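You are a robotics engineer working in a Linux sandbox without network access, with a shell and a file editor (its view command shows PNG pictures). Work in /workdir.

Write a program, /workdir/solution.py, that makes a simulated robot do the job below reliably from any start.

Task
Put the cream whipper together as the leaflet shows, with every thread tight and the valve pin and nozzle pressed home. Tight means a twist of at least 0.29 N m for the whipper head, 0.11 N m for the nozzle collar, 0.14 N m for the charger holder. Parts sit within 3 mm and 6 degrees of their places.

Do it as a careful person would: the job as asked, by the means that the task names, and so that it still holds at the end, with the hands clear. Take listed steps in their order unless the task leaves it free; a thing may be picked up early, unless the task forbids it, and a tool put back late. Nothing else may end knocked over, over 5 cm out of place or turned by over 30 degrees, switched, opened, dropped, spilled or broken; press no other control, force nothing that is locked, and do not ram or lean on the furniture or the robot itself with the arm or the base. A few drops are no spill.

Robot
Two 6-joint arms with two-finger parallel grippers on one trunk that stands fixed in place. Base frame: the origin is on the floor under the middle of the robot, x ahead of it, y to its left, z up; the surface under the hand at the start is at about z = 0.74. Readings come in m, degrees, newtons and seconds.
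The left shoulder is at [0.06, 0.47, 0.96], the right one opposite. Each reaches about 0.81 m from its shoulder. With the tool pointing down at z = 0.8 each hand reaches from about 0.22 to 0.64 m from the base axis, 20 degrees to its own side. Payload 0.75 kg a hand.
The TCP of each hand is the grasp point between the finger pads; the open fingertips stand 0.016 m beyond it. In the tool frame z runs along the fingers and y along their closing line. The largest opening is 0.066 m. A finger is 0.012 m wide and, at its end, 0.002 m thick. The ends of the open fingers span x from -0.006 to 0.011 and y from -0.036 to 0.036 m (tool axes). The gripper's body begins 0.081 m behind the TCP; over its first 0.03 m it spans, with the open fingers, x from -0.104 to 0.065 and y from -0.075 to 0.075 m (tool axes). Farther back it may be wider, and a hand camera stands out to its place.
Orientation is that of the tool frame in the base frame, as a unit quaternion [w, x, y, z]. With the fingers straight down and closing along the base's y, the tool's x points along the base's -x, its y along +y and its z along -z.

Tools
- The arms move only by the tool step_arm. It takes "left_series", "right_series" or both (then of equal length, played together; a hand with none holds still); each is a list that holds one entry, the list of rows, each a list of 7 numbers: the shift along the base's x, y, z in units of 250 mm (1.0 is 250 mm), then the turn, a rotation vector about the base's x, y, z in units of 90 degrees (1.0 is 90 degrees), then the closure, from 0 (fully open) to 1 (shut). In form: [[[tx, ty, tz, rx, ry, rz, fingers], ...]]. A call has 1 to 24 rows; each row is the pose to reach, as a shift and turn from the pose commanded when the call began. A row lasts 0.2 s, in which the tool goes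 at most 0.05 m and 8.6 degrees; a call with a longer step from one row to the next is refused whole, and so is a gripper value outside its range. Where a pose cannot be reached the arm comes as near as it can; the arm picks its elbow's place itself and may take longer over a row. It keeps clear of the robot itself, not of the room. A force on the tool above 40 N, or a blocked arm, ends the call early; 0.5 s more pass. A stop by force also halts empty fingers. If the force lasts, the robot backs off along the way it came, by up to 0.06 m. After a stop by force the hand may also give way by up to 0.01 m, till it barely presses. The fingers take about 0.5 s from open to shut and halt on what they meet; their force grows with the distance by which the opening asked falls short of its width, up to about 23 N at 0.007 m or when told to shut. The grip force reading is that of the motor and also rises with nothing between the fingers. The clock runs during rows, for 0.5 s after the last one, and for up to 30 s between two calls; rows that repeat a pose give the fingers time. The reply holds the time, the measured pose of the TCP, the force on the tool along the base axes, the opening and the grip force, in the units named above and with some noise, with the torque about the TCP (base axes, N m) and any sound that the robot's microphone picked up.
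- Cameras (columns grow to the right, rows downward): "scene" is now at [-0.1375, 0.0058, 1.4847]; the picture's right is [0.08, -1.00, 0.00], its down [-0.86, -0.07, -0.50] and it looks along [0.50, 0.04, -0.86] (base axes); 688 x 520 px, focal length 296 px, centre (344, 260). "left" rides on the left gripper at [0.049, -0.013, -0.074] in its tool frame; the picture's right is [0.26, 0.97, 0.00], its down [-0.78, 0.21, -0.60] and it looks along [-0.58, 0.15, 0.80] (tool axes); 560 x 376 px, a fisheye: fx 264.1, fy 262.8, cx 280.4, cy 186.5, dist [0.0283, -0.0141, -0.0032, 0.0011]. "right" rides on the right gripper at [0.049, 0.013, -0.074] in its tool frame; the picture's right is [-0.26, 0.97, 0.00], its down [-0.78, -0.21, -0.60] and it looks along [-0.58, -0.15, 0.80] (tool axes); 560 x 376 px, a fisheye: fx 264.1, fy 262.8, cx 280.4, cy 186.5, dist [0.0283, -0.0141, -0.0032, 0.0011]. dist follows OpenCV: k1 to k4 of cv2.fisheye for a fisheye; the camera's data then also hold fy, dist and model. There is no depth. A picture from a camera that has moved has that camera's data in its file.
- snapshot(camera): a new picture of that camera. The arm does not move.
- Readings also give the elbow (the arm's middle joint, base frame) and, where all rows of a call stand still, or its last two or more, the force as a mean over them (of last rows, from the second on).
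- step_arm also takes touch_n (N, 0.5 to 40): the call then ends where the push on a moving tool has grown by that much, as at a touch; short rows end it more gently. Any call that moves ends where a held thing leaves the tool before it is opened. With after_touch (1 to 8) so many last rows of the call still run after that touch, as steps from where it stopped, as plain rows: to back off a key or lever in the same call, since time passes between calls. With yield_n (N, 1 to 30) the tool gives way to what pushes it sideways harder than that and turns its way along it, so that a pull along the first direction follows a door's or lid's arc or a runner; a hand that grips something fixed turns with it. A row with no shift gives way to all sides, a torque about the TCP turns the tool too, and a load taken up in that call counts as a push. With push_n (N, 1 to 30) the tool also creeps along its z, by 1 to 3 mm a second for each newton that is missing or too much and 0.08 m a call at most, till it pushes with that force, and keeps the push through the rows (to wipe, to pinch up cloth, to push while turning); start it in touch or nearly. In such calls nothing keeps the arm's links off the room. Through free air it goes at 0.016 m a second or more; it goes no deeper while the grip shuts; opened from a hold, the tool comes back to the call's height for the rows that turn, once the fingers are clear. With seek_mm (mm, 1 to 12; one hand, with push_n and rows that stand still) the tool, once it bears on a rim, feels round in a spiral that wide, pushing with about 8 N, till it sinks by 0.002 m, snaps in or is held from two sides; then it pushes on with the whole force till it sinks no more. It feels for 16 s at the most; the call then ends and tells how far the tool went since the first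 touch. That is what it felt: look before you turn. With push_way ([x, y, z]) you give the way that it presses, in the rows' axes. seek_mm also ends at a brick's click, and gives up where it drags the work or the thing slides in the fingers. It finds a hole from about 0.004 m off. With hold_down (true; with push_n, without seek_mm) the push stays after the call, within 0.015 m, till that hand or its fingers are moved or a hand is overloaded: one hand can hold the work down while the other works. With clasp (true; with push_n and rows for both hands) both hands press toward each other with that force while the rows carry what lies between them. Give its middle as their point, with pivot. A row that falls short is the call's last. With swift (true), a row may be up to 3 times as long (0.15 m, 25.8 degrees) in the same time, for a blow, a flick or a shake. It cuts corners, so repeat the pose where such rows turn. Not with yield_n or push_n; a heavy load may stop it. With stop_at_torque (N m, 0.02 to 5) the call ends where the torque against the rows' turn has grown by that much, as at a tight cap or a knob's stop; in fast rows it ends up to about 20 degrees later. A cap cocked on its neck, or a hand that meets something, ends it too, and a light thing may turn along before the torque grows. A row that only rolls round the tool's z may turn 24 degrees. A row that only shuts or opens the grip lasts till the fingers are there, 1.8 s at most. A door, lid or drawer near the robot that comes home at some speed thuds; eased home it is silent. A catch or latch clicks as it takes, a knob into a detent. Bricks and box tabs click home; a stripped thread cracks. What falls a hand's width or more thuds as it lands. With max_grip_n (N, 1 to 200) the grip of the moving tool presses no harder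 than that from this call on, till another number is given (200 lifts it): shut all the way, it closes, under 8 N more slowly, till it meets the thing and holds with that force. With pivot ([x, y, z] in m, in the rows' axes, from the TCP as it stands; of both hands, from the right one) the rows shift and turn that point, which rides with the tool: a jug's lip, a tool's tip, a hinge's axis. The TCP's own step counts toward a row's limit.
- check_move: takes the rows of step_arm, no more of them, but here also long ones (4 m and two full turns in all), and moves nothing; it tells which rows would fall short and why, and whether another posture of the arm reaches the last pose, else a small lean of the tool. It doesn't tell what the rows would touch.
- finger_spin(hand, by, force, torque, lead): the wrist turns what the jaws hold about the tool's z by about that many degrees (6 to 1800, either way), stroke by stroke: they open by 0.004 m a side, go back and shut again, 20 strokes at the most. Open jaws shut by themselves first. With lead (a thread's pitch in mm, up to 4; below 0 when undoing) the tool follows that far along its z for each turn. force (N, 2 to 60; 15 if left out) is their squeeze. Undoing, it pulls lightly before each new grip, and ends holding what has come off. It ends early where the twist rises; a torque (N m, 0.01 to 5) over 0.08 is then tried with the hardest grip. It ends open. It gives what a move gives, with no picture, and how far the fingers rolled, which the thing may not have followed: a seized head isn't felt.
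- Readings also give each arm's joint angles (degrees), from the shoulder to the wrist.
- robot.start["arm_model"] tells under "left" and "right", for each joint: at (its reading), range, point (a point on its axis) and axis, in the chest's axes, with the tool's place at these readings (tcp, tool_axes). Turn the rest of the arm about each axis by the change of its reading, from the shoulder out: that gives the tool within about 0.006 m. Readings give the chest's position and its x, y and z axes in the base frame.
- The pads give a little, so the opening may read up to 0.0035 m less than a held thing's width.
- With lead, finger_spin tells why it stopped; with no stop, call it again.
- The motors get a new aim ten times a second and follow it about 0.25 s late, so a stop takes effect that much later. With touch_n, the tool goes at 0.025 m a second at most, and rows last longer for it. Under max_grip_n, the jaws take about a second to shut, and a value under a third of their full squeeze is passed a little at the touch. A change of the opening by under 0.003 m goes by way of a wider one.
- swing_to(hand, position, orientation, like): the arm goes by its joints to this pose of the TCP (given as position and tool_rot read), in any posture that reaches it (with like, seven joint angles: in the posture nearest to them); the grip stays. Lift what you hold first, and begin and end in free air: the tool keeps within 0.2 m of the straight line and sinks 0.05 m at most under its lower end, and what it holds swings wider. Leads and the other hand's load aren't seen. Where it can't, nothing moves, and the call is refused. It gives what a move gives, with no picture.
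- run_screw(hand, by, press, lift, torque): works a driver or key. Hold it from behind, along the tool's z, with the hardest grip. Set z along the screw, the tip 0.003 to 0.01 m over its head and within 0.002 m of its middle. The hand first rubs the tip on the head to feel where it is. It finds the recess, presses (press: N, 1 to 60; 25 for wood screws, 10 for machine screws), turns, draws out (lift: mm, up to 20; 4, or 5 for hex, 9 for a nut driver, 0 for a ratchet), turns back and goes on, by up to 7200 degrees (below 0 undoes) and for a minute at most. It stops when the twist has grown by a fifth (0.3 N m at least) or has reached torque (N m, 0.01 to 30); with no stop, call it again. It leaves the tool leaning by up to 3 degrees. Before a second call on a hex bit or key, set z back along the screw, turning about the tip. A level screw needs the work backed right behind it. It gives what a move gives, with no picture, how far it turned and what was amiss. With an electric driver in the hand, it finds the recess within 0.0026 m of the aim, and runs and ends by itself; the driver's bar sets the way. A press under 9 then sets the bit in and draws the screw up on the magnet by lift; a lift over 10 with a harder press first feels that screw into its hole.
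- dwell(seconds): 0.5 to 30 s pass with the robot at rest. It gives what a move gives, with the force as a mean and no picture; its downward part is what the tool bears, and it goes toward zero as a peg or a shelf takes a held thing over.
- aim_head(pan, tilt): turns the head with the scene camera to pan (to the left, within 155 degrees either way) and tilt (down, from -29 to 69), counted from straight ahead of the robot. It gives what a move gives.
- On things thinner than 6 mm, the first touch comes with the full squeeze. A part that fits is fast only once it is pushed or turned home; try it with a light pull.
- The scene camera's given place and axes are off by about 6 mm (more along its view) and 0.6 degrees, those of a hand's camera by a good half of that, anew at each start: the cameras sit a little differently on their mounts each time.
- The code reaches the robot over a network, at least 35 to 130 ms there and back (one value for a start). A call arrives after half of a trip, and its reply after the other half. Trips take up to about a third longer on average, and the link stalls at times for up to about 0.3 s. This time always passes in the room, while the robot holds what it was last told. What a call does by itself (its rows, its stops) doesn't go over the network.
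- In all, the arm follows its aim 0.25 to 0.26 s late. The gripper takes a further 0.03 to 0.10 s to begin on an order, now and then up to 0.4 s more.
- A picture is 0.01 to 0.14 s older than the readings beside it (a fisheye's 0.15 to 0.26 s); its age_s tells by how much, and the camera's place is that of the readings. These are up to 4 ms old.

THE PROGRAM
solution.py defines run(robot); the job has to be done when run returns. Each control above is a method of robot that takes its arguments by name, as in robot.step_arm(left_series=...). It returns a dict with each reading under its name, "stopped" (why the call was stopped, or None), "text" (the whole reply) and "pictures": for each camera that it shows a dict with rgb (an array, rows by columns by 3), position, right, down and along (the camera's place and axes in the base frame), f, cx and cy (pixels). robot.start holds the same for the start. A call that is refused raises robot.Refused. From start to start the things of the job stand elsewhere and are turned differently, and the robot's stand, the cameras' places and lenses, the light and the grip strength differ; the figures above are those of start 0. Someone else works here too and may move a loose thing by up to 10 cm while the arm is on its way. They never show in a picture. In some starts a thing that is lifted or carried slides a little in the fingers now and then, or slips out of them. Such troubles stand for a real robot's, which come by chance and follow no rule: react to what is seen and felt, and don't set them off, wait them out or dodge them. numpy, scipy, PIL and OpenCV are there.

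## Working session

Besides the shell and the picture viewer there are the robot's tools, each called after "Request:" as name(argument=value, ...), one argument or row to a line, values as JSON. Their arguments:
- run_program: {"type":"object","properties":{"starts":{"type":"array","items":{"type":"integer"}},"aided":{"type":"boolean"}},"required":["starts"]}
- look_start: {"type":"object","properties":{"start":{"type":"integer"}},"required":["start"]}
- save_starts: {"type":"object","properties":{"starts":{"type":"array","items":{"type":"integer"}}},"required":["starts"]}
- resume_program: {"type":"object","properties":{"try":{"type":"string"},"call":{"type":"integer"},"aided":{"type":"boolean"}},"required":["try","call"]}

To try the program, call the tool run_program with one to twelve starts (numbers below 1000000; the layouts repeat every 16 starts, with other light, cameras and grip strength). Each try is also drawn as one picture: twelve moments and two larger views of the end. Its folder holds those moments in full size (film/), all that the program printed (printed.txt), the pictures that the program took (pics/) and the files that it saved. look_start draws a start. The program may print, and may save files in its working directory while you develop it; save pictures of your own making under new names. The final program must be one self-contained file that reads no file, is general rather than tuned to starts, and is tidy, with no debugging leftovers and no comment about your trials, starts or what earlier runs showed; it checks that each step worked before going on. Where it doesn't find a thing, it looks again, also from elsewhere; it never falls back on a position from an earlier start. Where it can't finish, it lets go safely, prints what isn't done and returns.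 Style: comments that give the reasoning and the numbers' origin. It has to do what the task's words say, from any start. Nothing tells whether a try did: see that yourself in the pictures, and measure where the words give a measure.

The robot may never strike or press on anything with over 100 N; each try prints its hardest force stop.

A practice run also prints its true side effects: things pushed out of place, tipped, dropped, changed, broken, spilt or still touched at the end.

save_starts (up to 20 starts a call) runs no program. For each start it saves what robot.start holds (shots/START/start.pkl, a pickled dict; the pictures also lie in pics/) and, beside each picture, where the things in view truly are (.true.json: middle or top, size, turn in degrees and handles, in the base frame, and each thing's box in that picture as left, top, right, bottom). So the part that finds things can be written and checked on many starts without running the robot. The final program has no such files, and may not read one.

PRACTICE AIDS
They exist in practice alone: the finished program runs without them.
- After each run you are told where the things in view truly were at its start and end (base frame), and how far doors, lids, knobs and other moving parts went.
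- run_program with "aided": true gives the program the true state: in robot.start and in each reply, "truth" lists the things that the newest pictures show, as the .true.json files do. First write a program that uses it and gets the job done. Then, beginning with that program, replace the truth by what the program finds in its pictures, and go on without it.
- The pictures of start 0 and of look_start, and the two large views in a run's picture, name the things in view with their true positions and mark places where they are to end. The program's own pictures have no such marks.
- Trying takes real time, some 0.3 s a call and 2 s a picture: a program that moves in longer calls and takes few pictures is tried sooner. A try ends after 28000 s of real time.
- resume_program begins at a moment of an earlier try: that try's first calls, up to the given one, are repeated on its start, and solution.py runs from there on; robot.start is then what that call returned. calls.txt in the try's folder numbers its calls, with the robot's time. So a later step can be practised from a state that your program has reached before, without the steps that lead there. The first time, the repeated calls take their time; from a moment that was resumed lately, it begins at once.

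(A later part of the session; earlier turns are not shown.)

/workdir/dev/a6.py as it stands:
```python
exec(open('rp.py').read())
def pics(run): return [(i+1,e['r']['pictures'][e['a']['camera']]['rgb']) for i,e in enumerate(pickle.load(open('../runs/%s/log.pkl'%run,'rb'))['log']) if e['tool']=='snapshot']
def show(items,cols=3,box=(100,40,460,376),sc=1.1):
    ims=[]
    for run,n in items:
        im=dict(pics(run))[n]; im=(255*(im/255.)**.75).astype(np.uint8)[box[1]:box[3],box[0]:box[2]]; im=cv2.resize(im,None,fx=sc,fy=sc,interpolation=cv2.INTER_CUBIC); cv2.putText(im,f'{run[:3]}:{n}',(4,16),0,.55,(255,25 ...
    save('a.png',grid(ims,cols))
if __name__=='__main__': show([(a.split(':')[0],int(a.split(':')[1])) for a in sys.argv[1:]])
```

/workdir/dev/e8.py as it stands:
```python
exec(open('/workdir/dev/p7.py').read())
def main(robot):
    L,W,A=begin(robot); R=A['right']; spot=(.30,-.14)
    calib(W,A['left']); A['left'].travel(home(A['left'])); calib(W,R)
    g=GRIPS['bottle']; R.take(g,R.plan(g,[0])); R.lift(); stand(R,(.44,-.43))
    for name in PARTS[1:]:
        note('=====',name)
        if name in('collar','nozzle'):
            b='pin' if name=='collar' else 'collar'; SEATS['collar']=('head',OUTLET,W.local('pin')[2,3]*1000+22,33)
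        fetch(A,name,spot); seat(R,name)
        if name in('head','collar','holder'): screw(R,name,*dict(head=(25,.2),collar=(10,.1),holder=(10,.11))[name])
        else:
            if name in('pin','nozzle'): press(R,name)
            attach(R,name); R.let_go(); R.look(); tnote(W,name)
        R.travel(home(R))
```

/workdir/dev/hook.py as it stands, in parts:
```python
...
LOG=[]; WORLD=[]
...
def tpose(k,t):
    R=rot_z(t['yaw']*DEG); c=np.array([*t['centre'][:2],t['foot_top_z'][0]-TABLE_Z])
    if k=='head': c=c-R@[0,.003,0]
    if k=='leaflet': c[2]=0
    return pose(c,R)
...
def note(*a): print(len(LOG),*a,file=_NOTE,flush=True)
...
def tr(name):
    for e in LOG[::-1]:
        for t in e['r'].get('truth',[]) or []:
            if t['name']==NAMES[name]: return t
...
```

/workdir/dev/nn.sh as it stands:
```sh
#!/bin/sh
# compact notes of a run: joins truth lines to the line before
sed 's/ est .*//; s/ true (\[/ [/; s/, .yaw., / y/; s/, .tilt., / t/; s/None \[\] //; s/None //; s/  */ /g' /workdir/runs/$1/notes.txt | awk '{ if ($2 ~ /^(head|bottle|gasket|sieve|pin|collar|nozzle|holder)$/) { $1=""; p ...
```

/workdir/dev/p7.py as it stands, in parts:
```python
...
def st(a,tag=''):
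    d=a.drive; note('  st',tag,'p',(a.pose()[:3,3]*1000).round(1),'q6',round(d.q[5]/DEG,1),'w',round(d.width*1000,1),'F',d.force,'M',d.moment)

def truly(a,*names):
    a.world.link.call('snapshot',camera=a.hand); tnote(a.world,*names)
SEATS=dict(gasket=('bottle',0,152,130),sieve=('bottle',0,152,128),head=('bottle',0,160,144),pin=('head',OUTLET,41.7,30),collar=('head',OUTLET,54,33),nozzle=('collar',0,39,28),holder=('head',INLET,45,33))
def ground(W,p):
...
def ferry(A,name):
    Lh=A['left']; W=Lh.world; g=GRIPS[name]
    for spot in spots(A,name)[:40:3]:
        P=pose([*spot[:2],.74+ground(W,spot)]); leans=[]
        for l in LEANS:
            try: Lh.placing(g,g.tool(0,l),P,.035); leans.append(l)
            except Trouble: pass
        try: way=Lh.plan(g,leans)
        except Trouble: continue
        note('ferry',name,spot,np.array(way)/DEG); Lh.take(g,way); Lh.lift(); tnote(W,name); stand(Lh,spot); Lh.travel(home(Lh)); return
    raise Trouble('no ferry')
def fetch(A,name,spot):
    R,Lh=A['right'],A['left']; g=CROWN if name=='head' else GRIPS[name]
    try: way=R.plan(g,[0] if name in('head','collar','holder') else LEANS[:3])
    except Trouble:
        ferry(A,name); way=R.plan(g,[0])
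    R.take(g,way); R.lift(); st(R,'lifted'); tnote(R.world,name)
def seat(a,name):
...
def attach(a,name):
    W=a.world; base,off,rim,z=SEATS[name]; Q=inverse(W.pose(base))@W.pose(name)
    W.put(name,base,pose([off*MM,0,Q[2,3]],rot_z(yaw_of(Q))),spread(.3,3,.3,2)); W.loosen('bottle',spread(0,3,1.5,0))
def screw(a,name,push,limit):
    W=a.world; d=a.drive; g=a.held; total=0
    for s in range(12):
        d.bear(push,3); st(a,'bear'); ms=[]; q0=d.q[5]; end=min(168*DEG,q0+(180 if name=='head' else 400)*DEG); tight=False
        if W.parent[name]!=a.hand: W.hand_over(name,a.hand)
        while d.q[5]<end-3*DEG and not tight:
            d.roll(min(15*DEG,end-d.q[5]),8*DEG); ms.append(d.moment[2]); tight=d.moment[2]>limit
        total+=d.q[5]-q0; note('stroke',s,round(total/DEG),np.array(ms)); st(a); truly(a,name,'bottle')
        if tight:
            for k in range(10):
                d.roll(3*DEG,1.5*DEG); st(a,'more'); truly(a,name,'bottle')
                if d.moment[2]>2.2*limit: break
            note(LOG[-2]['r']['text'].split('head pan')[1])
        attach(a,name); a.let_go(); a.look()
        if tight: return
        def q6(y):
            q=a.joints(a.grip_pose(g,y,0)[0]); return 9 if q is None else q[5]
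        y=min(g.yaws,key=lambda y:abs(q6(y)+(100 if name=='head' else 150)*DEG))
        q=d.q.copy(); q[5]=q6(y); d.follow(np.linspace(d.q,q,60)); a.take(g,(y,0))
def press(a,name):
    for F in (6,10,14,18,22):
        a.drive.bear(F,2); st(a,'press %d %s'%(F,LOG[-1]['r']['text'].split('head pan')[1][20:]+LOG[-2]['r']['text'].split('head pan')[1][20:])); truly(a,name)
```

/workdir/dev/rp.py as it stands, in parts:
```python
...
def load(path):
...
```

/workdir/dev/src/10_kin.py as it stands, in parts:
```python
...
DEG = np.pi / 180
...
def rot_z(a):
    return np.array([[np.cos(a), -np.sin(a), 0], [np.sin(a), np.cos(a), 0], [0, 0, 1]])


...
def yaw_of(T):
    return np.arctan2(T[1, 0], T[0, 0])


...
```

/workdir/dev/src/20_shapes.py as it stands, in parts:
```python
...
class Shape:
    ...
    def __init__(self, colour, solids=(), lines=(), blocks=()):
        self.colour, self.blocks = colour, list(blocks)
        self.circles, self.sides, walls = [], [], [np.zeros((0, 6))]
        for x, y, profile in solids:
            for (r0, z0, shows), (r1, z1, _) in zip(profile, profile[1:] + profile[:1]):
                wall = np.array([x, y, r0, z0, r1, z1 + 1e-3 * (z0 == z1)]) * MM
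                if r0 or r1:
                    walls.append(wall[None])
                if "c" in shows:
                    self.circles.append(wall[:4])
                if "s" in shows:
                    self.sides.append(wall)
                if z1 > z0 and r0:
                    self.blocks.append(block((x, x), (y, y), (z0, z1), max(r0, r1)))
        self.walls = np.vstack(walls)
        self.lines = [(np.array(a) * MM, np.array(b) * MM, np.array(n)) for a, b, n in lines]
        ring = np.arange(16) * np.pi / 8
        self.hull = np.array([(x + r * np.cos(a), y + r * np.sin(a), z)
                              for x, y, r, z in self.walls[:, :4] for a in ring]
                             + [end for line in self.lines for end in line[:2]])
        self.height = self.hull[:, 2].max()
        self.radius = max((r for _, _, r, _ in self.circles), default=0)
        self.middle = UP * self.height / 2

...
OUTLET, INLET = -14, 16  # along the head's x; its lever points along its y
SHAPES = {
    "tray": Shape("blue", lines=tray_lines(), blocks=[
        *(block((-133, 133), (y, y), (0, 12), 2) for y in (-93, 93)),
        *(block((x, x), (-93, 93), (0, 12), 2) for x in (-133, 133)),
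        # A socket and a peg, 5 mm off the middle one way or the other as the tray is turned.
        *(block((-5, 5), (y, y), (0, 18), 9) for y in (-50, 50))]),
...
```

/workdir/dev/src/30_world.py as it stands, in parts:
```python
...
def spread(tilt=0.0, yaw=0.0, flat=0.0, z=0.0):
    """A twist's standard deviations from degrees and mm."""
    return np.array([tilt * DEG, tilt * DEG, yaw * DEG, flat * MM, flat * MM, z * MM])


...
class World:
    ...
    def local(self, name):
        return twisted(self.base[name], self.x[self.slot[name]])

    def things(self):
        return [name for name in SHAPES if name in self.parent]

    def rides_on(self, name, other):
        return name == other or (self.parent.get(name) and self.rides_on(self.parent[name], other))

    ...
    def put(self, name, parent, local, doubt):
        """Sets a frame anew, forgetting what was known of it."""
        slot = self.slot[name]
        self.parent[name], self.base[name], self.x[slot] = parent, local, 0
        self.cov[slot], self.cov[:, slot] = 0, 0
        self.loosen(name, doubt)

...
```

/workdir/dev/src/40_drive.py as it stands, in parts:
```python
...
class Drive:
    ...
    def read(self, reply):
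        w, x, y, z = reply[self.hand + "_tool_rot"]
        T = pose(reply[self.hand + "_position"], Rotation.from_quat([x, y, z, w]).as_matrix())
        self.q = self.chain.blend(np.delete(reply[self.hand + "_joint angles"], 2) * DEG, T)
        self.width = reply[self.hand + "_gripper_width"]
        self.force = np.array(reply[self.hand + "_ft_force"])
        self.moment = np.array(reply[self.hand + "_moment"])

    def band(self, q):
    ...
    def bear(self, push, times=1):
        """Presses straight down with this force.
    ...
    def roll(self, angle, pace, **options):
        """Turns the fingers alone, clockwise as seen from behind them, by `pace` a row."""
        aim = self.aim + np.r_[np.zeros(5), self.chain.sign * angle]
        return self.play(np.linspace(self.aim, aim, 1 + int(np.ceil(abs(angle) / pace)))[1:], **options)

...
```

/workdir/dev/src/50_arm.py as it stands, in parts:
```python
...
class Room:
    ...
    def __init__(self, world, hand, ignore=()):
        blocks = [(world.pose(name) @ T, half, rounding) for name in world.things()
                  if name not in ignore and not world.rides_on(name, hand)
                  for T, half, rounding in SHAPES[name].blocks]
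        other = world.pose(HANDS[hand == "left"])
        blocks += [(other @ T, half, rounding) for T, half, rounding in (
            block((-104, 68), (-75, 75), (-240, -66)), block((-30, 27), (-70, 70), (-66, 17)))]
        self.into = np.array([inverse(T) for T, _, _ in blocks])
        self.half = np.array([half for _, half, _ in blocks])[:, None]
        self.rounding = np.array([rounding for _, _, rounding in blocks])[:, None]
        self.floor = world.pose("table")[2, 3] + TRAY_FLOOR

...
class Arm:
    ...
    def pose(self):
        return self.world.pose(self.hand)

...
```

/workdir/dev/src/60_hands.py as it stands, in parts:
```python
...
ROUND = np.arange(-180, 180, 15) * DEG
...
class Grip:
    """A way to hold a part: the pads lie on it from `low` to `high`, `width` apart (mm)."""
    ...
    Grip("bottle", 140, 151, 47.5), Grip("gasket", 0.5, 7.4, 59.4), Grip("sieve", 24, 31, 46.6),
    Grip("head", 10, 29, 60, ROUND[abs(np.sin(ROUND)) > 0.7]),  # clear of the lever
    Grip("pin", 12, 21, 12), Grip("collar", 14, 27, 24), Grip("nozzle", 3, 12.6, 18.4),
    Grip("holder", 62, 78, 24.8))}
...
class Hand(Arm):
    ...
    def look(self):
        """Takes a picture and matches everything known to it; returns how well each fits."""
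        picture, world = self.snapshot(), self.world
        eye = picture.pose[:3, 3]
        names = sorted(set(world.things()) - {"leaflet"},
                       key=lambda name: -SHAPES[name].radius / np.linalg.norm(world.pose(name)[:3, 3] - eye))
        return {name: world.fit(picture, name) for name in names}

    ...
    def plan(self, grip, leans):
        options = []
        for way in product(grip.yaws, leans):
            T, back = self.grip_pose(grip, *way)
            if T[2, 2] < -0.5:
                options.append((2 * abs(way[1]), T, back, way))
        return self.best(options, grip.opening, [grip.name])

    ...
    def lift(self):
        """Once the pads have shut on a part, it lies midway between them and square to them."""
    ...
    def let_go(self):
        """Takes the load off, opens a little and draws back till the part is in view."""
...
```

Request:
run_program(
  starts=[8,3],
  aided=true,
)

```text
start 8: the program ran to its end; ended at 252 s after 155 calls; force stops 0; side effects: none; picture: runs/017_start8/film.png
truly, at the start (base frame, m): whipper bottle middle [0.363, -0.199, 0.816], turned 92.0 degrees; neck gasket middle [0.517, 0.265, 0.744], turned -133.0 degrees; neck sieve middle [0.342, 0.265, 0.756], turned 106.0 degrees; whipper head middle [0.515, -0.009, 0.766], turned -62.0 degrees; valve pin middle [0.356, -0.112, 0.751], turned -158.0 degrees; nozzle collar middle [0.446, -0.234, 0.76], turned 47.0 degrees; piping nozzle middle [0.399, -0.012, 0.759], turned -23.0 degrees; charger holder middle [0.52, -0.107, 0.783], turned 166.0 degrees; cream whipper parts tray middle [0.46, 0.08, 0.749], turned -90.0 degrees; cream whipper leaflet middle [0.703, -0.225, 0.873], turned -95.0 degrees
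truly, at the end (base frame, m): whipper bottle middle [0.438, -0.429, 0.816], turned 60.0 degrees; neck gasket middle [0.437, -0.429, 0.874], turned 180.0 degrees; neck sieve middle [0.438, -0.43, 0.884], turned 14.0 degrees; whipper head middle [0.515, -0.009, 0.766], turned -62.0 degrees; valve pin middle [0.356, -0.112, 0.751], turned -158.0 degrees; nozzle collar middle [0.446, -0.234, 0.76], turned 47.0 degrees; piping nozzle middle [0.399, -0.012, 0.759], turned -23.0 degrees; charger holder middle [0.52, -0.107, 0.783], turned 166.0 degrees
Trouble('no ferry')

start 3: the program ran to its end; ended at 958 s after 692 calls; force stops 0; side effects: none; picture: runs/017_start3/film.png
truly, at the start (base frame, m): whipper bottle middle [0.311, -0.193, 0.816], turned 59.0 degrees; neck gasket middle [0.43, -0.039, 0.748], turned 94.0 degrees; neck sieve middle [0.36, 0.099, 0.76], turned -112.0 degrees; whipper head middle [0.434, -0.238, 0.762], turned -94.0 degrees; valve pin middle [0.587, 0.055, 0.751], turned -45.0 degrees; nozzle collar middle [0.52, 0.21, 0.76], turned -7.0 degrees; piping nozzle middle [0.436, 0.091, 0.759], turned 125.0 degrees; charger holder middle [0.308, 0.177, 0.783], turned 145.0 degrees; cream whipper parts tray middle [0.41, 0.03, 0.749], turned -90.0 degrees; cream whipper leaflet middle [0.665, -0.228, 0.873], turned -89.0 degrees
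truly, at the end (base frame, m): whipper bottle middle [0.43, -0.432, 0.816], turned -69.0 degrees; neck gasket middle [0.43, -0.433, 0.874], turned -39.0 degrees; whipper head middle [0.431, -0.429, 0.9], turned -11.0 degrees; nozzle collar middle [0.416, -0.43, 0.93], turned -3.0 degrees; piping nozzle middle [0.355, 0.076, 0.759], turned 107.0 degrees; charger holder middle [0.308, 0.177, 0.783], turned 145.0 degrees; cream whipper parts tray middle [0.41, 0.03, 0.749], turned -90.0 degrees; cream whipper leaflet middle [0.665, -0.228, 0.873], turned -89.0 degrees
Trouble('the nozzle is not where it was')
```

```bash
cd /workdir; dev/nn.sh 017_start3 260 | grep -v 'look.*}$\|st bear\|st p' | sed 's/look \(left\|right\) {[^}]*}//; s/| bottle.*892/| b/; s/ 0\./ ./g; s/\[0\./[./' | grep -v '^[0-9]* *File\|^ ' | head -120
```

```text
41 stood bottle -0.2 | b y15.0 t0)
41 ===== gasket
53 st lifted p [427.9 -41.2 783.4] q6 122.2 w 58.1 F [ 2.2 1.4 -4.4] M [ .07 -0.15 .04] | gasket [.428, -.041, .77], .775 y94.0 t1)
59 st dipped p [ 439.7 -430.2 905.3] q6 127.2 w 58.1 F [-2.6 -0.3 1.4] M [-0.03 .04 -0.04] | gasket [.438, -.429, .892], .897 y46.0 t1)
64 st lowered -0.0 p [ 440.8 -430.3 887.1] q6 127.0 w 58.1 F [.9 .4 6. ] M [-0.14 .07 -0.04] | gasket [0.44, -.429, .874], .878 y46.0 t0) | b y15.0 t0)
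70  | gasket [.44, -.429, .874], .878 y46.0 t0)
72 ===== sieve
72 ferry sieve [.27 .04 .75] [60. .]
85  | sieve [.359, .099, .785], .801 y-112.0 t0)
97 stood sieve .4 | sieve [.271, .041, .756], .772 y-121.0 t0)
107 st lifted p [271.3 40.3 804.7] q6 9.8 w 45.9 F [ .6 .6 -3.7] M [ .12 -0.08 -0.02] | sieve [.272, .041, .779], .796 y-121.0 t0)
114 st dipped p [ 439. -428.4 930.3] q6 8.2 w 45.9 F [-1.2 . 1.6] M [ .03 -0.13 . ] | sieve [.439, -.429, .906], .922 y180.0 t1)
120 st lowered -0.9 p [ 439.9 -428.1 908.5] q6 7.9 w 45.9 F [.7 .4 5.4] M [0. .19 .03] | sieve [0.44, -.428, .884], .9 y180.0 t0) | b y15.0 t0)
126  | sieve [.439, -.429, .884], .9 y180.0 t0)
127 ===== head
140 st lifted p [ 431.3 -238. 815.3] q6 39.0 w 43.0 F [ .2 .8 -5.3] M [ .07 -0.1 .04] | head [.433, -.238, .787], .809 y-95.0 t0)
150 st dipped p [ 439.2 -428.7 947. ] q6 -157.3 w 43.0 F [-0.6 -0.3 1.7] M [ .02 .14 -0.01] | head [.436, -.429, .916], .939 y76.0 t1)
154 st lowered 2.1 p [ 439.4 -428. 936.9] q6 -157.5 w 43.0 F [ .5 -0.1 12.2] M [-0.06 .18 .02] | head [.437, -.428, .907], .929 y76.0 t0) | b y15.0 t0)
170 stroke 0 180 [.13 .11 .09 .11 .08 .07 .07 .09 .09 .03 .09 .12]
203 stroke 1 359 [.08 .13 .1 .11 .06 .09 .12 .12 .1 .1 .1 .13]
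240 stroke 2 538 [.1 .07 .1 .09 .09 .08 .06 .03 .11 .08 .06 .09]
271 stroke 3 718 [.1 .09 .12 .13 .06 .04 .06 .08 .11 .09 .04 .1 ]
307 stroke 4 897 [.12 .13 .1 .05 .07 .06 .04 .12 .03 .07 .09 .04]
337 stroke 5 1076 [.05 .07 .06 .05 .08 .08 .06 .12 .1 .1 .07 .12]
358 stroke 6 1089 [.32]
360 st more p [ 434.8 -429.5 926.8] q6 -142.6 w 43.2 F [-1.9 -0.6 22.3] M [ .3 -0.62 .23] | head [.431, -.427, .9], .923 y61.0 t0) | b y1.0 t0)
362 st more p [ 434.7 -428.4 926.7] q6 -139.5 w 43.2 F [ 1. .1 26.2] M [ .29 -0.23 .29] | head [.431, -.426, .9], .923 y58.0 t0) | b y-2.0 t0)
364 st more p [ 434.4 -427.2 926.7] q6 -136.3 w 43.2 F [-1.3 .9 26.6] M [ .27 -0.3 .3 ] | head [.431, -.425, .9], .923 y55.0 t0) | b y-5.0 t0)
366 st more p [ 434.5 -426.8 926.7] q6 -133.7 w 43.2 F [-0.9 1.8 25.3] M [ .18 -0.35 .3 ] | head [.431, -.424, .9], .923 y52.0 t0) | b y-7.0 t0)
368 st more p [ 434.8 -425.9 926.6] q6 -130.8 w 43.2 F [ .6 1.9 24.2] M [-0.04 -0.25 .28] | head [.431, -.423, .9], .923 y49.0 t0) | b y-10.0 t0)
370 st more p [ 434.9 -425.7 926.6] q6 -128.3 w 43.2 F [ .1 .5 23.2] M [ .09 -0.56 .35] | head [.432, -.423, .9], .923 y47.0 t0) | b y-12.0 t0)
372 st more p [ 434.9 -425.5 926.6] q6 -125.5 w 43.2 F [ .1 1.4 21.9] M [ .1 -0.53 .37] | head [.432, -.422, .9], .923 y44.0 t0) | b y-15.0 t0)
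374 st more p [ 435. -425.4 926.7] q6 -122.3 w 43.2 F [-2.5 2.3 21.1] M [ .09 -0.59 .29] | head [.432, -.422, .9], .923 y41.0 t0) | b y-18.0 t0)
376 st more p [ 435.1 -425.3 926.7] q6 -119.6 w 43.2 F [ 1.4 1.4 23.2] M [ .02 -0.41 .36] | head [.432, -.422, .9], .923 y38.0 t0) | b y-21.0 t0)
378 st more p [ 435.2 -425.1 926.7] q6 -116.5 w 43.2 F [-0.2 1.4 22.1] M [ .01 -0.5 .33] | head [.432, -.422, .9], .923 y35.0 t0) | b y-24.0 t0)
379 , tilt: [.0, 55.0]
385 ===== pin
385 ferry pin [.25 .05 .75] [ . -30.]
397  | pin [.587, .056, .779], .79 y-44.0 t0)
409 stood pin -0.8 | pin [.252, .052, .751], .762 y-166.0 t0)
426 st lifted p [251.3 52.5 796. ] q6 -3.3 w 10.8 F [ .7 1.3 -4.2] M [ .16 -0.01 . ] | pin [.252, .054, .779], .79 y-165.0 t0)
440 st dipped p [ 424.8 -432.3 947.3] q6 -7.1 w 10.8 F [-2.8 .1 1.7] M [ .02 -0.12 .01] | pin [.423, -.431, .93], .942 y135.0 t4)
443 st lowered 6.2 p [ 424.1 -432.6 944.4] q6 -7.3 w 10.8 F [3.2 1. 9.2] M [-0.06 .1 .01] | pin [.423, -.431, .927], .938 y135.0 t3) | head [.433, -.421, .9], .923 y33.0 t0)
464  | pin [.423, -.432, .923], .934 y136.0 t0)
465 ===== collar
465 ferry collar [.26 .04 .75] [-15. .]
480  | collar [.521, .211, .784], .803 y-7.0 t0)
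491 stood collar -0.5 | collar [.261, .038, .76], .779 y-45.0 t0)
507 st lifted p [260.5 37.9 796.8] q6 -3.7 w 23.0 F [ .6 1.7 -4.4] M [ .14 . -0.04] | collar [.261, .037, .785], .805 y-45.0 t0)
521 st dipped p [ 423.7 -432.3 961.6] q6 -141.9 w 23.0 F [-3.1 .8 .4] M [ .04 .1 -0.02] | collar [.423, -.432, .949], .969 y31.0 t1)
527 st lowered 4.2 p [ 424.9 -432.2 947.4] q6 -142.3 w 23.0 F [ 1.1 -0.8 13.6] M [-0.09 .22 .06] | collar [.424, -.432, .935], .955 y31.0 t1) | head [.434, -.421, .901], .924 y33.0 t1)
552 stroke 0 310 [.01 .03 .02 .05 .02 .01 .05 .04 .06 .04 .01 .06 .04 .01 .02 .03 .01 .05 .02 .01 .04]
594 stroke 1 623 [.04 .07 .06 .03 .08 .05 .04 .08 .08 .08 .06 .03 .06 .03 .03 .06 .03 .02 .05 .02 .04]
634 stroke 2 935 [.07 .04 .1 .09 .07 .05 .04 .08 .03 .03 .04 .06 .03 .07 .04 .02 .07 .08 .07 .03 .08]
665 stroke 3 1098 [.04 .09 .04 .08 .05 .03 .09 .04 .1 .08 .17]
667 st more p [ 419.1 -432. 939.2] q6 22.3 w 21.9 F [ 1.4 -0.9 9.8] M [ .03 -0.1 .17] | collar [.417, -.431, .93], .95 y20.0 t0) | b y-49.0 t0)
669 st more p [ 418.6 -432.2 939.2] q6 25.5 w 21.9 F [-0.1 -0.1 7.6] M [ .01 -0.17 .16] | collar [.417, -.431, .93], .95 y17.0 t0) | b y-52.0 t0)
671 st more p [ 418.2 -432.2 939.2] q6 28.2 w 21.9 F [-1.7 -0.4 8.8] M [ .03 -0.01 .12] | collar [.417, -.431, .93], .95 y15.0 t0) | b y-55.0 t0)
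673 st more p [ 418.8 -431.8 939.2] q6 31.1 w 21.9 F [ 2.9 -0.1 12.7] M [-0.05 .19 .21] | collar [.417, -.431, .93], .95 y12.0 t0) | b y-56.0 t0)
675 st more p [ 418.6 -431.6 939.2] q6 34.8 w 21.9 F [.4 .4 8.8] M [ .18 -0.18 .16] | collar [.417, -.431, .93], .95 y9.0 t0) | b y-57.0 t0)
677 st more p [ 418.3 -431.4 939.2] q6 37.3 w 21.9 F [-0.8 -0.6 7.8] M [ .03 -0.19 .17] | collar [.417, -0.43, .93], .95 y7.0 t0) | b y-60.0 t0)
679 st more p [ 417.6 -431.3 939.1] q6 40.5 w 21.9 F [-0.1 -0.1 9.2] M [.02 .11 .18] | collar [.416, -0.43, .93], .95 y4.0 t0) | b y-63.0 t0)
681 st more p [ 417.5 -431.1 939.1] q6 43.7 w 21.9 F [ .4 -0.1 8. ] M [.04 .08 .17] | collar [.416, -0.43, .93], .95 y1.0 t0) | b y-66.0 t0)
683 st more p [ 417.7 -430.9 939.1] q6 46.2 w 21.9 F [1.2 .4 9.7] M [.01 .22 .23] | collar [.416, -0.43, .93], .95 y-2.0 t0) | b y-68.0 t0)
684 , tilt: [.0, 55.0]
690 ===== nozzle
690 ferry nozzle [.25 .05 .75] [-165. .]
692 Traceback (most recent call last):
<run_path>.Trouble: no room or reach for the right hand

During handling of the above exception, another exception occurred:

Traceback (most recent call last):
<run_path>.Trouble: the nozzle is not where it was
```

```bash
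cd /workdir; grep -A1 "st press" runs/017_start3/notes.txt | grep -v "^--" | sed 's/ est .*//' | cut -c1-170; python3 - <<'E' 2>/dev/null
import pickle,numpy as np
D=pickle.load(open('runs/017_start3/log.pkl','rb'))
seen=set()
for i,e in enumerate(D['log']):
    for l in e['r']['text'].split('\n'):
        if not l.startswith(('left_','right_','right j','chest','head pan','time','taken')): print(i+1,l[:150])
print([k for k in D['log'][0]['r']])
E
cd dev; python3 a6.py 017_start3:435 017_start3:444 017_start3:464 017_start3:528 017_start3:690 017_start3:384 2>&1 | tail -1; grep -n snapshot ../runs/017_start3/calls.txt | awk '$1+0>425 && $1+0<470 {printf "%s ",$1}'
```

```text
446   st press 6  p [ 424.2 -432.6  944.3] q6 -7.3 w 10.8 F [-2.8 -0.2  2.1] M [-0.01 -0.12  0.  ]
447    pin true ([0.423, -0.431, 0.927], [0.916, 0.938], 'yaw', 135.0, 'tilt', 3)
449   st press 10  p [ 424.2 -432.7  942.8] q6 -7.5 w 10.8 F [0.9 0.4 8.7] M [-0.01  0.08  0.05]
450    pin true ([0.423, -0.431, 0.926], [0.914, 0.937], 'yaw', 135.0, 'tilt', 3)
452   st press 14 heard: snap p [ 423.4 -432.9  939. ] q6 -7.3 w 10.8 F [-2.5  0.1 11.6] M [-0.09 -0.04  0.01]
453    pin true ([0.423, -0.432, 0.923], [0.912, 0.934], 'yaw', 136.0, 'tilt', 0)
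455   st press 18  p [ 423.3 -433.2  937.8] q6 -7.5 w 10.8 F [ 3.2 -0.2 18.7] M [-0.1   0.11  0.07]
456    pin true ([0.422, -0.432, 0.923], [0.912, 0.934], 'yaw', 136.0, 'tilt', 0)
458   st press 22  p [ 423.8 -433.3  937.6] q6 -7.5 w 10.8 F [-1.9  0.1 20.5] M [0.05 0.17 0.01]
459    pin true ([0.423, -0.432, 0.923], [0.912, 0.934], 'yaw', 136.0, 'tilt', 0)
1 left joints allow a turn about the tool's z of: [180.0, -170.0]
5 left joints allow a turn about the tool's z of: [210.0, -130.0]
7 left joints allow a turn about the tool's z of: [300.0, -50.0]
9 left joints allow a turn about the tool's z of: [150.0, -190.0]
10 left joints allow a turn about the tool's z of: [150.0, -190.0]
12 left joints allow a turn about the tool's z of: [180.0, -170.0]
73 left joints allow a turn about the tool's z of: [170.0, -170.0]
75 left joints allow a turn about the tool's z of: [170.0, -170.0]
76 left joints allow a turn about the tool's z of: [170.0, -170.0]
77 left joints allow a turn about the tool's z of: [170.0, -170.0]
78 left joints allow a turn about the tool's z of: [170.0, -170.0]
80 left joints allow a turn about the tool's z of: [170.0, -170.0]
81 left joints allow a turn about the tool's z of: [170.0, -170.0]
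82 left joints allow a turn about the tool's z of: [170.0, -170.0]
83 left joints allow a turn about the tool's z of: [170.0, -170.0]
84 left joints allow a turn about the tool's z of: [170.0, -170.0]
86 left joints allow a turn about the tool's z of: [180.0, -170.0]
88 left joints allow a turn about the tool's z of: [180.0, -170.0]
89 left joints allow a turn about the tool's z of: [180.0, -170.0]
90 left joints allow a turn about the tool's z of: [180.0, -170.0]
91 left joints allow a turn about the tool's z of: [180.0, -170.0]
92 left joints allow a turn about the tool's z of: [180.0, -170.0]
93 left joints allow a turn about the tool's z of: [180.0, -170.0]
94 left joints allow a turn about the tool's z of: [180.0, -170.0]
95 left joints allow a turn about the tool's z of: [180.0, -170.0]
96 left joints allow a turn about the tool's z of: [180.0, -170.0]
98 left joints allow a turn about the tool's z of: [170.0, -170.0]
386 left joints allow a turn about the tool's z of: [160.0, -180.0]
388 left joints allow a turn about the tool's z of: [160.0, -180.0]
389 left joints allow a turn about the tool's z of: [160.0, -180.0]
390 left joints allow a turn about the tool's z of: [160.0, -180.0]
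391 left joints allow a turn about the tool's z of: [160.0, -180.0]
393 left joints allow a turn about the tool's z of: [160.0, -180.0]
394 left joints allow a turn about the tool's z of: [160.0, -180.0]
395 left joints allow a turn about the tool's z of: [160.0, -180.0]
396 left joints allow a turn about the tool's z of: [160.0, -180.0]
398 left joints allow a turn about the tool's z of: [40.0, -300.0]
399 left joints allow a turn about the tool's z of: [40.0, -300.0]
401 left joints allow a turn about the tool's z of: [40.0, -300.0]
402 left joints allow a turn about the tool's z of: [40.0, -300.0]
403 left joints allow a turn about the tool's z of: [40.0, -300.0]
404 left joints allow a turn about the tool's z of: [40.0, -300.0]
405 left joints allow a turn about the tool's z of: [40.0, -300.0]
406 left joints allow a turn about the tool's z of: [40.0, -300.0]
407 left joints allow a turn about the tool's z of: [40.0, -300.0]
408 left joints allow a turn about the tool's z of: [40.0, -300.0]
410 left joints allow a turn about the tool's z of: [170.0, -170.0]
411 left joints allow a turn about the tool's z of: [170.0, -170.0]
451 heard: snap
466 left joints allow a turn about the tool's z of: [180.0, -160.0]
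468 left joints allow a turn about the tool's z of: [180.0, -160.0]
469 left joints allow a turn about the tool's z of: [180.0, -160.0]
470 left joints allow a turn about the tool's z of: [180.0, -160.0]
471 left joints allow a turn about the tool's z of: [180.0, -160.0]
473 left joints allow a turn about the tool's z of: [180.0, -160.0]
474 left joints allow a turn about the tool's z of: [180.0, -160.0]
475 left joints allow a turn about the tool's z of: [180.0, -160.0]
476 left joints allow a turn about the tool's z of: [180.0, -160.0]
477 left joints allow a turn about the tool's z of: [180.0, -160.0]
478 left joints allow a turn about the tool's z of: [180.0, -160.0]
479 left joints allow a turn about the tool's z of: [180.0, -160.0]
481 left joints allow a turn about the tool's z of: [180.0, -160.0]
483 left joints allow a turn about the tool's z of: [180.0, -160.0]
484 left joints allow a turn about the tool's z of: [180.0, -170.0]
485 left joints allow a turn about the tool's z of: [180.0, -170.0]
486 left joints allow a turn about the tool's z of: [180.0, -170.0]
487 left joints allow a turn about the tool's z of: [180.0, -170.0]
488 left joints allow a turn about the tool's z of: [180.0, -170.0]
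489 left joints allow a turn about the tool's z of: [180.0, -160.0]
490 left joints allow a turn about the tool's z of: [180.0, -160.0]
492 left joints allow a turn about the tool's z of: [180.0, -170.0]
691 left joints allow a turn about the tool's z of: [180.0, -160.0]
['stopped', 'text', 'time_s', 'left_position', 'left_tool_rot', 'left_ft_force', 'left_mean force', 'left_moment', 'left_gripper_width', 'left_grasp_force', 'left_joint angles', 'left_elbow', 'right_position', 'right_tool_rot', 'right_ft_force', 'right_mean force', 'right_moment', 'right_gripper_width', 'right_grasp_force', 'right_joint angles', 'right_elbow', "left joints allow a turn about the tool's z of", 'chest position', 'chest axes', 'head pan, tilt', 'truth', 'pictures']
KeyError: 435
426:426 428:428 430:430 441:441 444:444 447:447 450:450 453:453 456:456 459:459 464:464 467:467 
```

```bash
cd /workdir/dev
grep snapshot ../runs/017_start3/calls.txt | awk '$1+0>505 && $1+0<570 || $1+0>683 {printf "%s ",$1}'; python3 a6.py 017_start3:430 017_start3:441 017_start3:464 017_start3:522 017_start3:528 017_start3:689 2>&1 | tail -1; dev/nn.sh 2>/dev/null; ./nn.sh 017_start3 | grep look | sed 's/, .\(tray\|holder\|nozzle\).: [0-9.]*//g; s/|.*//' | awk '$1>155' | awk 'NR%2==0' | head -30
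```

```text
507 509 513 522 528 553 558 563 566 684 689 692 180 look right {'head': 0.79, 'gasket': 0.65, 'bottle': 0.94, 'collar': 0.85, 'pin': 0.89}
209 look right {'head': 0.66, 'gasket': 0.79, 'bottle': 0.93}
219 look right {'head': 0.82, 'gasket': 0.56, 'bottle': 0.92, 'collar': 0.81, 'pin': 0.86}
250 look right {'head': 0.81, 'gasket': 0.52, 'bottle': 0.92, 'collar': 0.89, 'pin': 0.79}
277 look right {'head': 0.7, 'bottle': 0.89}
286 look right {'head': 0.82, 'gasket': 0.25, 'bottle': 0.9, 'collar': 0.85, 'pin': 0.81}
317 look right {'head': 0.83, 'gasket': 0.62, 'bottle': 0.9, 'collar': 0.89, 'pin': 0.86}
343 look right {'head': 0.68, 'bottle': 0.94}
352 look right {'head': 0.81, 'gasket': 0.74, 'bottle': 0.93, 'collar': 0.76, 'pin': 0.93}
387 look left {'pin': 0.91}
397 look left {'pin': 0.91} 
409 look left {'pin': 0.79}
420 look right {'holder': 1.0, 'pin': 0.89}
428 look right {'head': 0.67, 'bottle': 0.93, 'pin': 0.9}
464 look right {'head': 0.75, 'bottle': 0.92, 'pin': 0.74} 
472 look left {'collar': 0.88}
482 look left {'collar': 0.86}
494 look right {'collar': 0.96}
507 look right {'collar': 0.93}
513 look right {'head': 0.87, 'gasket': 0.48, 'bottle': 0.9, 'collar': 0.93}
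563 look right {'head': 0.93, 'gasket': 0.38, 'bottle': 0.9, 'collar': 0.92}
600 look right {'head': 0.89, 'gasket': 0.67, 'bottle': 0.91, 'collar': 0.93}
608 look right {'head': 0.88, 'gasket': 0.42, 'bottle': 0.87, 'collar': 0.89}
645 look right {'head': 0.9, 'gasket': 0.35, 'bottle': 0.86, 'collar': 0.91}
689 look right {'head': 0.56, 'bottle': 0.33, 'collar': 0.44}
```

View /workdir/pics/a.png

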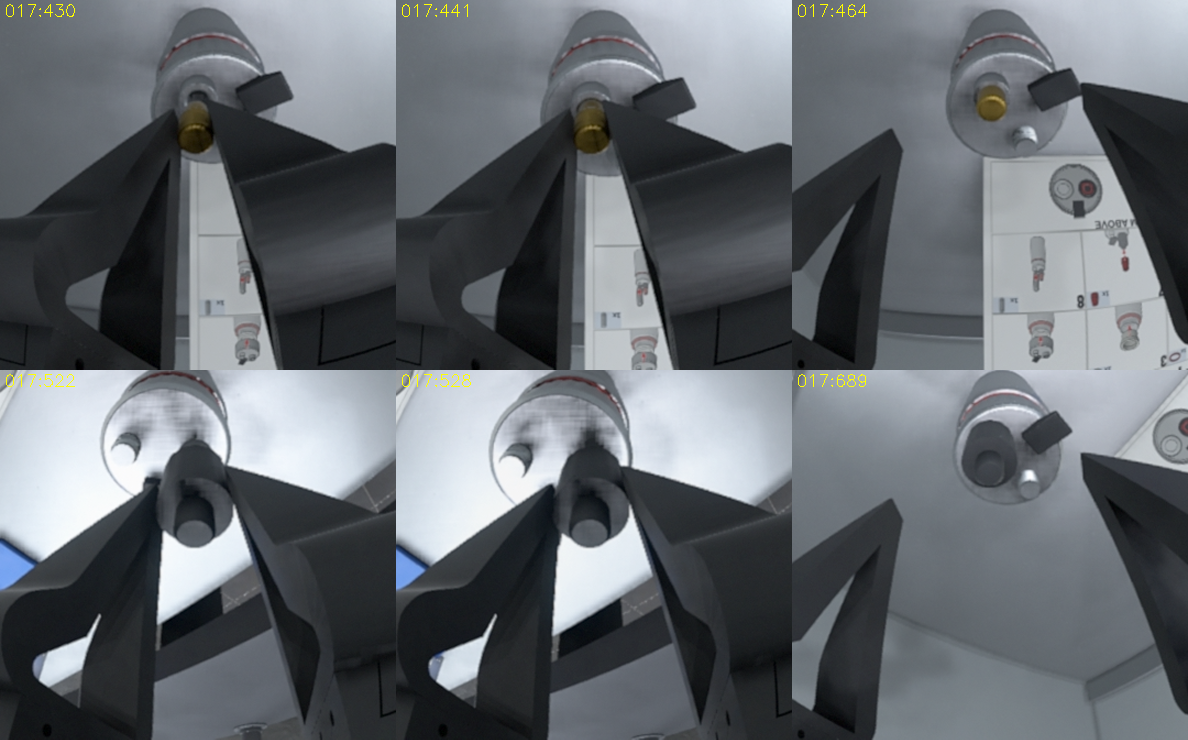

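```bash
cd /workdir/dev; python3 - <<'E'
s=open('src/20_shapes.py').read()
s=s.replace("self.colour, self.blocks = colour, list(blocks)","self.colour, self.blocks, self.bulges = colour, list(blocks), list(blocks)")
open('src/20_shapes.py','w').write(s)
s=open('src/50_arm.py').read()
s=s.replace('''        blocks = [(world.pose(name) @ T, half, rounding) for name in world.things()
                  if name not in ignore and not world.rides_on(name, hand)
                  for T, half, rounding in SHAPES[name].blocks]''','''        # Of a thing that is to be gripped, only what sticks out of it is in the way.
        blocks = [(world.pose(name) @ T, half, rounding) for name in world.things()
                  if not world.rides_on(name, hand) for T, half, rounding in
                  (SHAPES[name].bulges if name in ignore else SHAPES[name].blocks)]''')
open('src/50_arm.py','w').write(s)
s=open('src/60_hands.py').read()
s=s.replace('''    Grip("head", 10, 29, 60, ROUND[abs(np.sin(ROUND)) > 0.7]),  # clear of the lever
''','''    Grip("head", 14, 29, 60),
''')
open('src/60_hands.py','w').write(s)
s=open('src/40_drive.py').read()
s=s.replace('''        self.moment = np.array(reply[self.hand + "_moment"])
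''','''        self.twist = -T[:3, 2] @ reply[self.hand + "_moment"]  # against a clockwise turn
''')
open('src/40_drive.py','w').write(s)
s=open('p7.py').read()
s=s.replace("'M',d.moment)","'tw',round(d.twist,2))").replace('d.moment[2]','d.twist')
s=s.replace('''            for k in range(10):
                d.roll(3*DEG,1.5*DEG); st(a,'more'); truly(a,name,'bottle')
                if d.twist>2.2*limit: break
            note(LOG[-2]['r']['text'].split('head pan')[1])
        attach(a,name); a.let_go(); a.look()''','''            for F in dict(head=(28,34),collar=(14,18,22),holder=(14,18,22))[name]:
                d.bear(F,2); ms=[]; fs=[]
                for k in range(4):
                    s=d.roll(3*DEG,1.5*DEG); ms.append(d.twist); fs.append(d.force[2])
                note('tighten',F,np.array(ms),np.array(fs),s,'z',round(a.pose()[2,3]*1000,1)); truly(a,name,'bottle')
        attach(a,name); a.let_go()
        if tight: t=tr('head'); b=tr('bottle'); W.put('bottle','table',pose([*b['centre'][:2],0],rot_z(t['yaw']*DEG-yaw_of(W.local('head')))),spread(0,2,1.5,0))
        a.look()''')
s=s.replace("Lh.take(g,way)","take(Lh,g,way,leans)").replace("R.take(g,way); R.lift()","take(R,g,way,[0]); R.lift()")
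s+='''
def take(a,g,way,leans):
    try: a.take(g,way)
    except Trouble as e:
        note('RETRY',e); a.world.put(g.name,'table',tpose(g.name,tr(g.name)),spread(0,2,2,0)); a.take(g,a.plan(g,leans))
'''
s=s.replace("for F in (6,10,14,18,22):","for F in (8,14,18,22):").replace("pin=('head',OUTLET,41.7,30)","pin=('head',OUTLET,41.7,37)")
open('p7.py','w').write(s)
E
./build.sh e8.py
```

```text
(no output)
```

Request:
run_program(
  starts=[8,15,7],
  aided=true,
)

```text
start 8: the program ran to its end; ended at 1025 s after 732 calls; force stops 0; side effects: none; picture: runs/018_start8/film.png
truly, at the start (base frame, m): whipper bottle middle [0.363, -0.199, 0.816], turned 92.0 degrees; neck gasket middle [0.517, 0.265, 0.744], turned -133.0 degrees; neck sieve middle [0.342, 0.265, 0.756], turned 106.0 degrees; whipper head middle [0.515, -0.009, 0.766], turned -62.0 degrees; valve pin middle [0.356, -0.112, 0.751], turned -158.0 degrees; nozzle collar middle [0.446, -0.234, 0.76], turned 47.0 degrees; piping nozzle middle [0.399, -0.012, 0.759], turned -23.0 degrees; charger holder middle [0.52, -0.107, 0.783], turned 166.0 degrees; cream whipper parts tray middle [0.46, 0.08, 0.749], turned -90.0 degrees; cream whipper leaflet middle [0.703, -0.225, 0.873], turned -95.0 degrees
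truly, at the end (base frame, m): whipper bottle middle [0.432, -0.437, 0.816], turned -14.0 degrees; neck gasket middle [0.432, -0.437, 0.874], turned 105.0 degrees; neck sieve middle [0.433, -0.437, 0.884], turned -58.0 degrees; whipper head middle [0.432, -0.434, 0.9], turned -2.0 degrees; valve pin middle [0.418, -0.436, 0.923], turned 107.0 degrees; nozzle collar middle [0.418, -0.436, 0.93], turned 138.0 degrees; piping nozzle middle [0.418, -0.436, 0.954], turned -79.0 degrees; charger holder middle [0.52, -0.107, 0.783], turned 166.0 degrees
Trouble('no ferry')

start 15: the program ran to its end; ended at 223 s after 137 calls; force stops 0; side effects: none; picture: runs/018_start15/film.png
truly, at the start (base frame, m): whipper bottle middle [0.434, -0.158, 0.816], turned -14.0 degrees; neck gasket middle [0.438, 0.19, 0.748], turned -149.0 degrees; neck sieve middle [0.407, 0.287, 0.756], turned 12.0 degrees; whipper head middle [0.454, 0.064, 0.766], turned 158.0 degrees; valve pin middle [0.274, -0.037, 0.751], turned -84.0 degrees; nozzle collar middle [0.347, 0.044, 0.763], turned -69.0 degrees; piping nozzle middle [0.359, -0.047, 0.755], turned 52.0 degrees; charger holder middle [0.563, 0.25, 0.783], turned 46.0 degrees; cream whipper parts tray middle [0.41, 0.13, 0.749], turned -90.0 degrees; cream whipper leaflet middle [0.669, -0.041, 0.873], turned -79.0 degrees
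truly, at the end (base frame, m): whipper bottle middle [0.442, -0.428, 0.816], turned -42.0 degrees; neck gasket middle [0.442, -0.429, 0.874], turned 147.0 degrees; neck sieve middle [0.441, -0.428, 0.884], turned -103.0 degrees; whipper head middle [0.454, 0.064, 0.766], turned 158.0 degrees; valve pin middle [0.274, -0.037, 0.751], turned -84.0 degrees; nozzle collar middle [0.347, 0.044, 0.763], turned -69.0 degrees; piping nozzle middle [0.359, -0.047, 0.755], turned 52.0 degrees; charger holder middle [0.563, 0.25, 0.783], turned 46.0 degrees
Trouble('the right arm was stopped: stopped in row 21 (right hand): the held thing left the tool; the commanded pose is now the measured one')

start 7: the program ran to its end; ended at 773 s after 530 calls; force stops 0; side effects: none; picture: runs/018_start7/film.png
truly, at the start (base frame, m): whipper bottle middle [0.316, -0.14, 0.816], turned -7.0 degrees; neck gasket middle [0.29, 0.281, 0.744], turned 24.0 degrees; neck sieve middle [0.308, 0.116, 0.76], turned 172.0 degrees; whipper head middle [0.436, -0.113, 0.762], turned -43.0 degrees; valve pin middle [0.297, -0.063, 0.751], turned 145.0 degrees; nozzle collar middle [0.502, 0.145, 0.76], turned -128.0 degrees; piping nozzle middle [0.364, -0.07, 0.755], turned -19.0 degrees; charger holder middle [0.379, 0.273, 0.783], turned -11.0 degrees; cream whipper parts tray middle [0.36, 0.08, 0.749], turned -90.0 degrees; cream whipper leaflet middle [0.614, -0.146, 0.873], turned -85.0 degrees
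truly, at the end (base frame, m): whipper bottle middle [0.441, -0.443, 0.816], turned -141.0 degrees; neck gasket middle [0.441, -0.444, 0.874], turned -160.0 degrees; whipper head middle [0.442, -0.441, 0.9], turned -27.0 degrees; nozzle collar middle [0.428, -0.437, 0.934], turned -17.0 degrees; piping nozzle middle [0.364, -0.07, 0.755], turned -19.0 degrees; charger holder middle [0.379, 0.273, 0.783], turned -11.0 degrees; cream whipper leaflet middle [0.614, -0.146, 0.873], turned -85.0 degrees
Trouble('the collar is not where it was')
```

```bash
cd /workdir; for s in 8 15 7; do echo; echo "#### $s"; dev/nn.sh 018_start$s 200 | grep 'tighten\|RETRY\|press\|dipped\|lowered\|Trouble' | sed 's/ p \[[^]]*\] q6 [^ ]*//; s/| bottle.*89[23]/| b/; s/ 0\./ ./g; s/\[0\./[./' ; done
```

```text
#### 8
76 st dipped w 59.0 F [-0.8 -0.5 2.1] tw .03 | gasket [.437, -0.43, .893], .897 y179.0 t1)
83 st lowered .5 w 59.0 F [ .5 -0.1 2.7] tw -0.02 | gasket [.437, -0.43, .875], .879 y179.0 t0) | b y60.0 t0)
145 st dipped w 45.3 F [-4.6 -0.4 1.3] tw -0.01 | sieve [.437, -0.43, .905], .922 y16.0 t2)
150 st lowered .2 w 45.4 F [-0.3 .6 3.1] tw -0.03 | sieve [.438, -0.43, .885], .902 y16.0 t1) | b y60.0 t0)
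215 st dipped w 43.0 F [-2.2 .9 -0.2] tw -0.05 | head [.435, -0.43, .918], .941 y76.0 t1)
218 st lowered .2 w 43.0 F [-0.2 .7 5. ] tw .02 | head [.435, -.429, .907], .929 y76.0 t0) | b y60.0 t0)
424 tighten 28 [.35 .39 .36 .4 ] [27.1 26.1 29. 30.5] z 928.1 | head [.429, -.427, .9], .923 y53.0 t0) | b y40.0 t0)
431 tighten 34 [.41 .43 .42 .42] [34.7 34.2 33.1 31.9] z 928.2 | head [0.43, -.426, .9], .923 y42.0 t0) | b y29.0 t0)
459 st dipped w 10.5 F [-3.1 -0.1 1.8] tw .01 | pin [.42, -.437, .931], .942 y150.0 t0)
463 st lowered 1.0 w 10.5 F [ .2 -0.3 4.8] tw -0.03 | pin [.421, -.437, .929], .94 y150.0 t1) | head [.43, -.425, .9], .923 y40.0 t0)
466 st press 8 w 10.5 F [2.9 .3 7.8] tw -0.02 | pin [.421, -.437, .926], .937 y150.0 t1)
469 st press 14 heard: snap w 10.5 F [ . -0.3 11. ] tw .01 | pin [.421, -.437, .923], .934 y150.0 t1)
472 st press 18 w 10.5 F [ 1.4 -0.4 15.4] tw -0.02 | pin [.421, -.437, .923], .934 y149.0 t1)
475 st press 22 w 10.5 F [-1.9 .1 20.3] tw .03 | pin [.421, -.437, .923], .934 y149.0 t0)
509 st dipped w 22.8 F [-1.4 .9 .1] tw -0.03 | collar [.42, -.437, .948], .968 y-180.0 t1)
514 st lowered 4.4 w 22.7 F [-0.7 .4 16.7] tw -0.01 | collar [.422, -.437, .935], .955 y180.0 t0) | head [.43, -.426, .901], .923 y40.0 t0)
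661 tighten 14 [.16 .17 .24 .22] [14.3 16.3 16.3 15.2] z 943.8 | collar [.419, -.438, .93], .95 y161.0 t0) | b y3.0 t0)
668 tighten 18 [.17 .17 .2 .25] [16.8 20.9 20.1 20.6] z 943.5 | collar [.417, -.437, .93], .95 y150.0 t0) | b y-2.0 t0)
675 tighten 22 [.23 .28 .25 .26] [18.5 19.2 19.5 19.2] z 943.5 | collar [.417, -.436, .93], .95 y139.0 t0) | b y-13.0 t0)
709 st dipped w 16.6 F [-1.9 -0.9 2. ] tw -0.01 | nozzle [.418, -.436, .962], .977 y-79.0 t1)
713 st lowered 4.0 w 16.6 F [-4.2 -1.1 11.8] tw .0 | nozzle [.419, -.436, .958], .973 y-79.0 t0) | collar [.419, -.436, .931], .95 y138.0 t0)
716 st press 8 w 16.6 F [-1.3 -0.8 6.6] tw .03 | nozzle [.419, -.436, .958], .973 y-79.0 t0)
719 st press 14 heard: snap w 16.6 F [-2.3 1. 10.2] tw -0.04 | nozzle [.418, -.437, .954], .969 y-79.0 t0)
722 st press 18 w 16.6 F [ 1.9 -0.2 19.2] tw .08 | nozzle [.416, -.436, .954], .969 y-79.0 t0)
725 st press 22 w 16.6 F [ .3 -1.1 21.3] tw .01 | nozzle [.417, -.436, .954], .969 y-79.0 t1)
 raise Trouble(f"no room or reach for the {self.hand} hand")
<run_path>.Trouble: no room or reach for the right hand
<run_path>.Trouble: no ferry

#### 15
85 st dipped w 57.7 F [.6 .4 1.9] tw -0.01 | gasket [.442, -.429, .894], .899 y147.0 t1)
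90 st lowered .3 w 57.7 F [1.2 .4 2.2] tw -0.0 | gasket [.441, -.428, .875], .879 y147.0 t1) | b y-42.0 t0)
 raise Trouble(f"the {self.hand} arm was stopped: {stop}")
<run_path>.Trouble: the right arm was stopped: stopped in row 21 (right hand): the held thing left the tool; the commanded pose is now the measured one

#### 7
87 st dipped w 58.4 F [-3.4 -0.8 .9] tw -0.02 | gasket [.439, -.433, .894], .899 y-60.0 t1)
93 st lowered -0.5 w 58.4 F [-0.7 -0.5 5.7] tw .0 | gasket [.441, -.433, .874], .878 y-60.0 t0) | b y-41.0 t0)
130 st dipped w 45.0 F [-1.4 -0.7 1.1] tw -0.0 | sieve [.438, -.432, .903], .92 y105.0 t1)
136 st lowered .1 w 45.0 F [-3.9 -0.2 8.5] tw .01 | sieve [.44, -.433, .885], .901 y105.0 t1) | b y-41.0 t0)
169 st dipped w 42.9 F [-2.7 -0.2 -0.7] tw -0.02 | head [.438, -.434, .92], .944 y75.0 t1)
174 st lowered -0.5 w 42.9 F [ 6.1 1.5 -1.2] tw -0.02 | head [.438, -.433, .907], .93 y76.0 t1) | b y-41.0 t1)
381 tighten 28 [.3 .26 .31 .26] [27.6 25.3 26.1 25.4] z 926.0 | head [.434, -.428, .9], .923 y53.0 t0) | b y-62.0 t0)
388 tighten 34 [.33 .36 .31 .43] [33.4 34.5 35.7 37.2] z 926.2 | head [.435, -.425, .9], .923 y42.0 t0) | b y-72.0 t0)
412 st dipped w 10.4 F [-3.2 -1. 2.9] tw -0.02 | pin [.427, -.436, .929], .941 y88.0 t3)
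414 st lowered 2.7 w 10.4 F [4.8 .8 3. ] tw -0.0 | pin [.428, -.436, .929], .941 y88.0 t2) | head [.437, -.425, .901], .923 y40.0 t0)
417 st press 8 w 10.4 F [-0.4 -0.3 3.9] tw .03 | pin [.43, -.435, .929], .94 y88.0 t1)
420 st press 14 w 10.4 F [ 1.1 -1. 8.5] tw -0.03 | pin [.427, -.436, .924], .936 y87.0 t2)
423 st press 18 heard: snap w 10.4 F [-2.4 -0.1 15.9] tw .01 | pin [.427, -.436, .923], .934 y88.0 t0)
426 st press 22 w 10.4 F [ .1 .1 22.3] tw -0.0 | pin [.427, -.436, .923], .934 y88.0 t0)
491 st dipped w 21.6 F [-1.7 -0.1 .6] tw .01 | collar [.428, -.436, .948], .967 y-66.0 t1)
494 st lowered 10.7 w 21.6 F [-1.9 -1.4 12.1] tw .01 | collar [.43, -.436, .941], .961 y-66.0 t0) | head [.436, -.425, .9], .923 y40.0 t0)
 raise Trouble(f"the {name} is not where it was")
<run_path>.Trouble: the collar is not where it was
```

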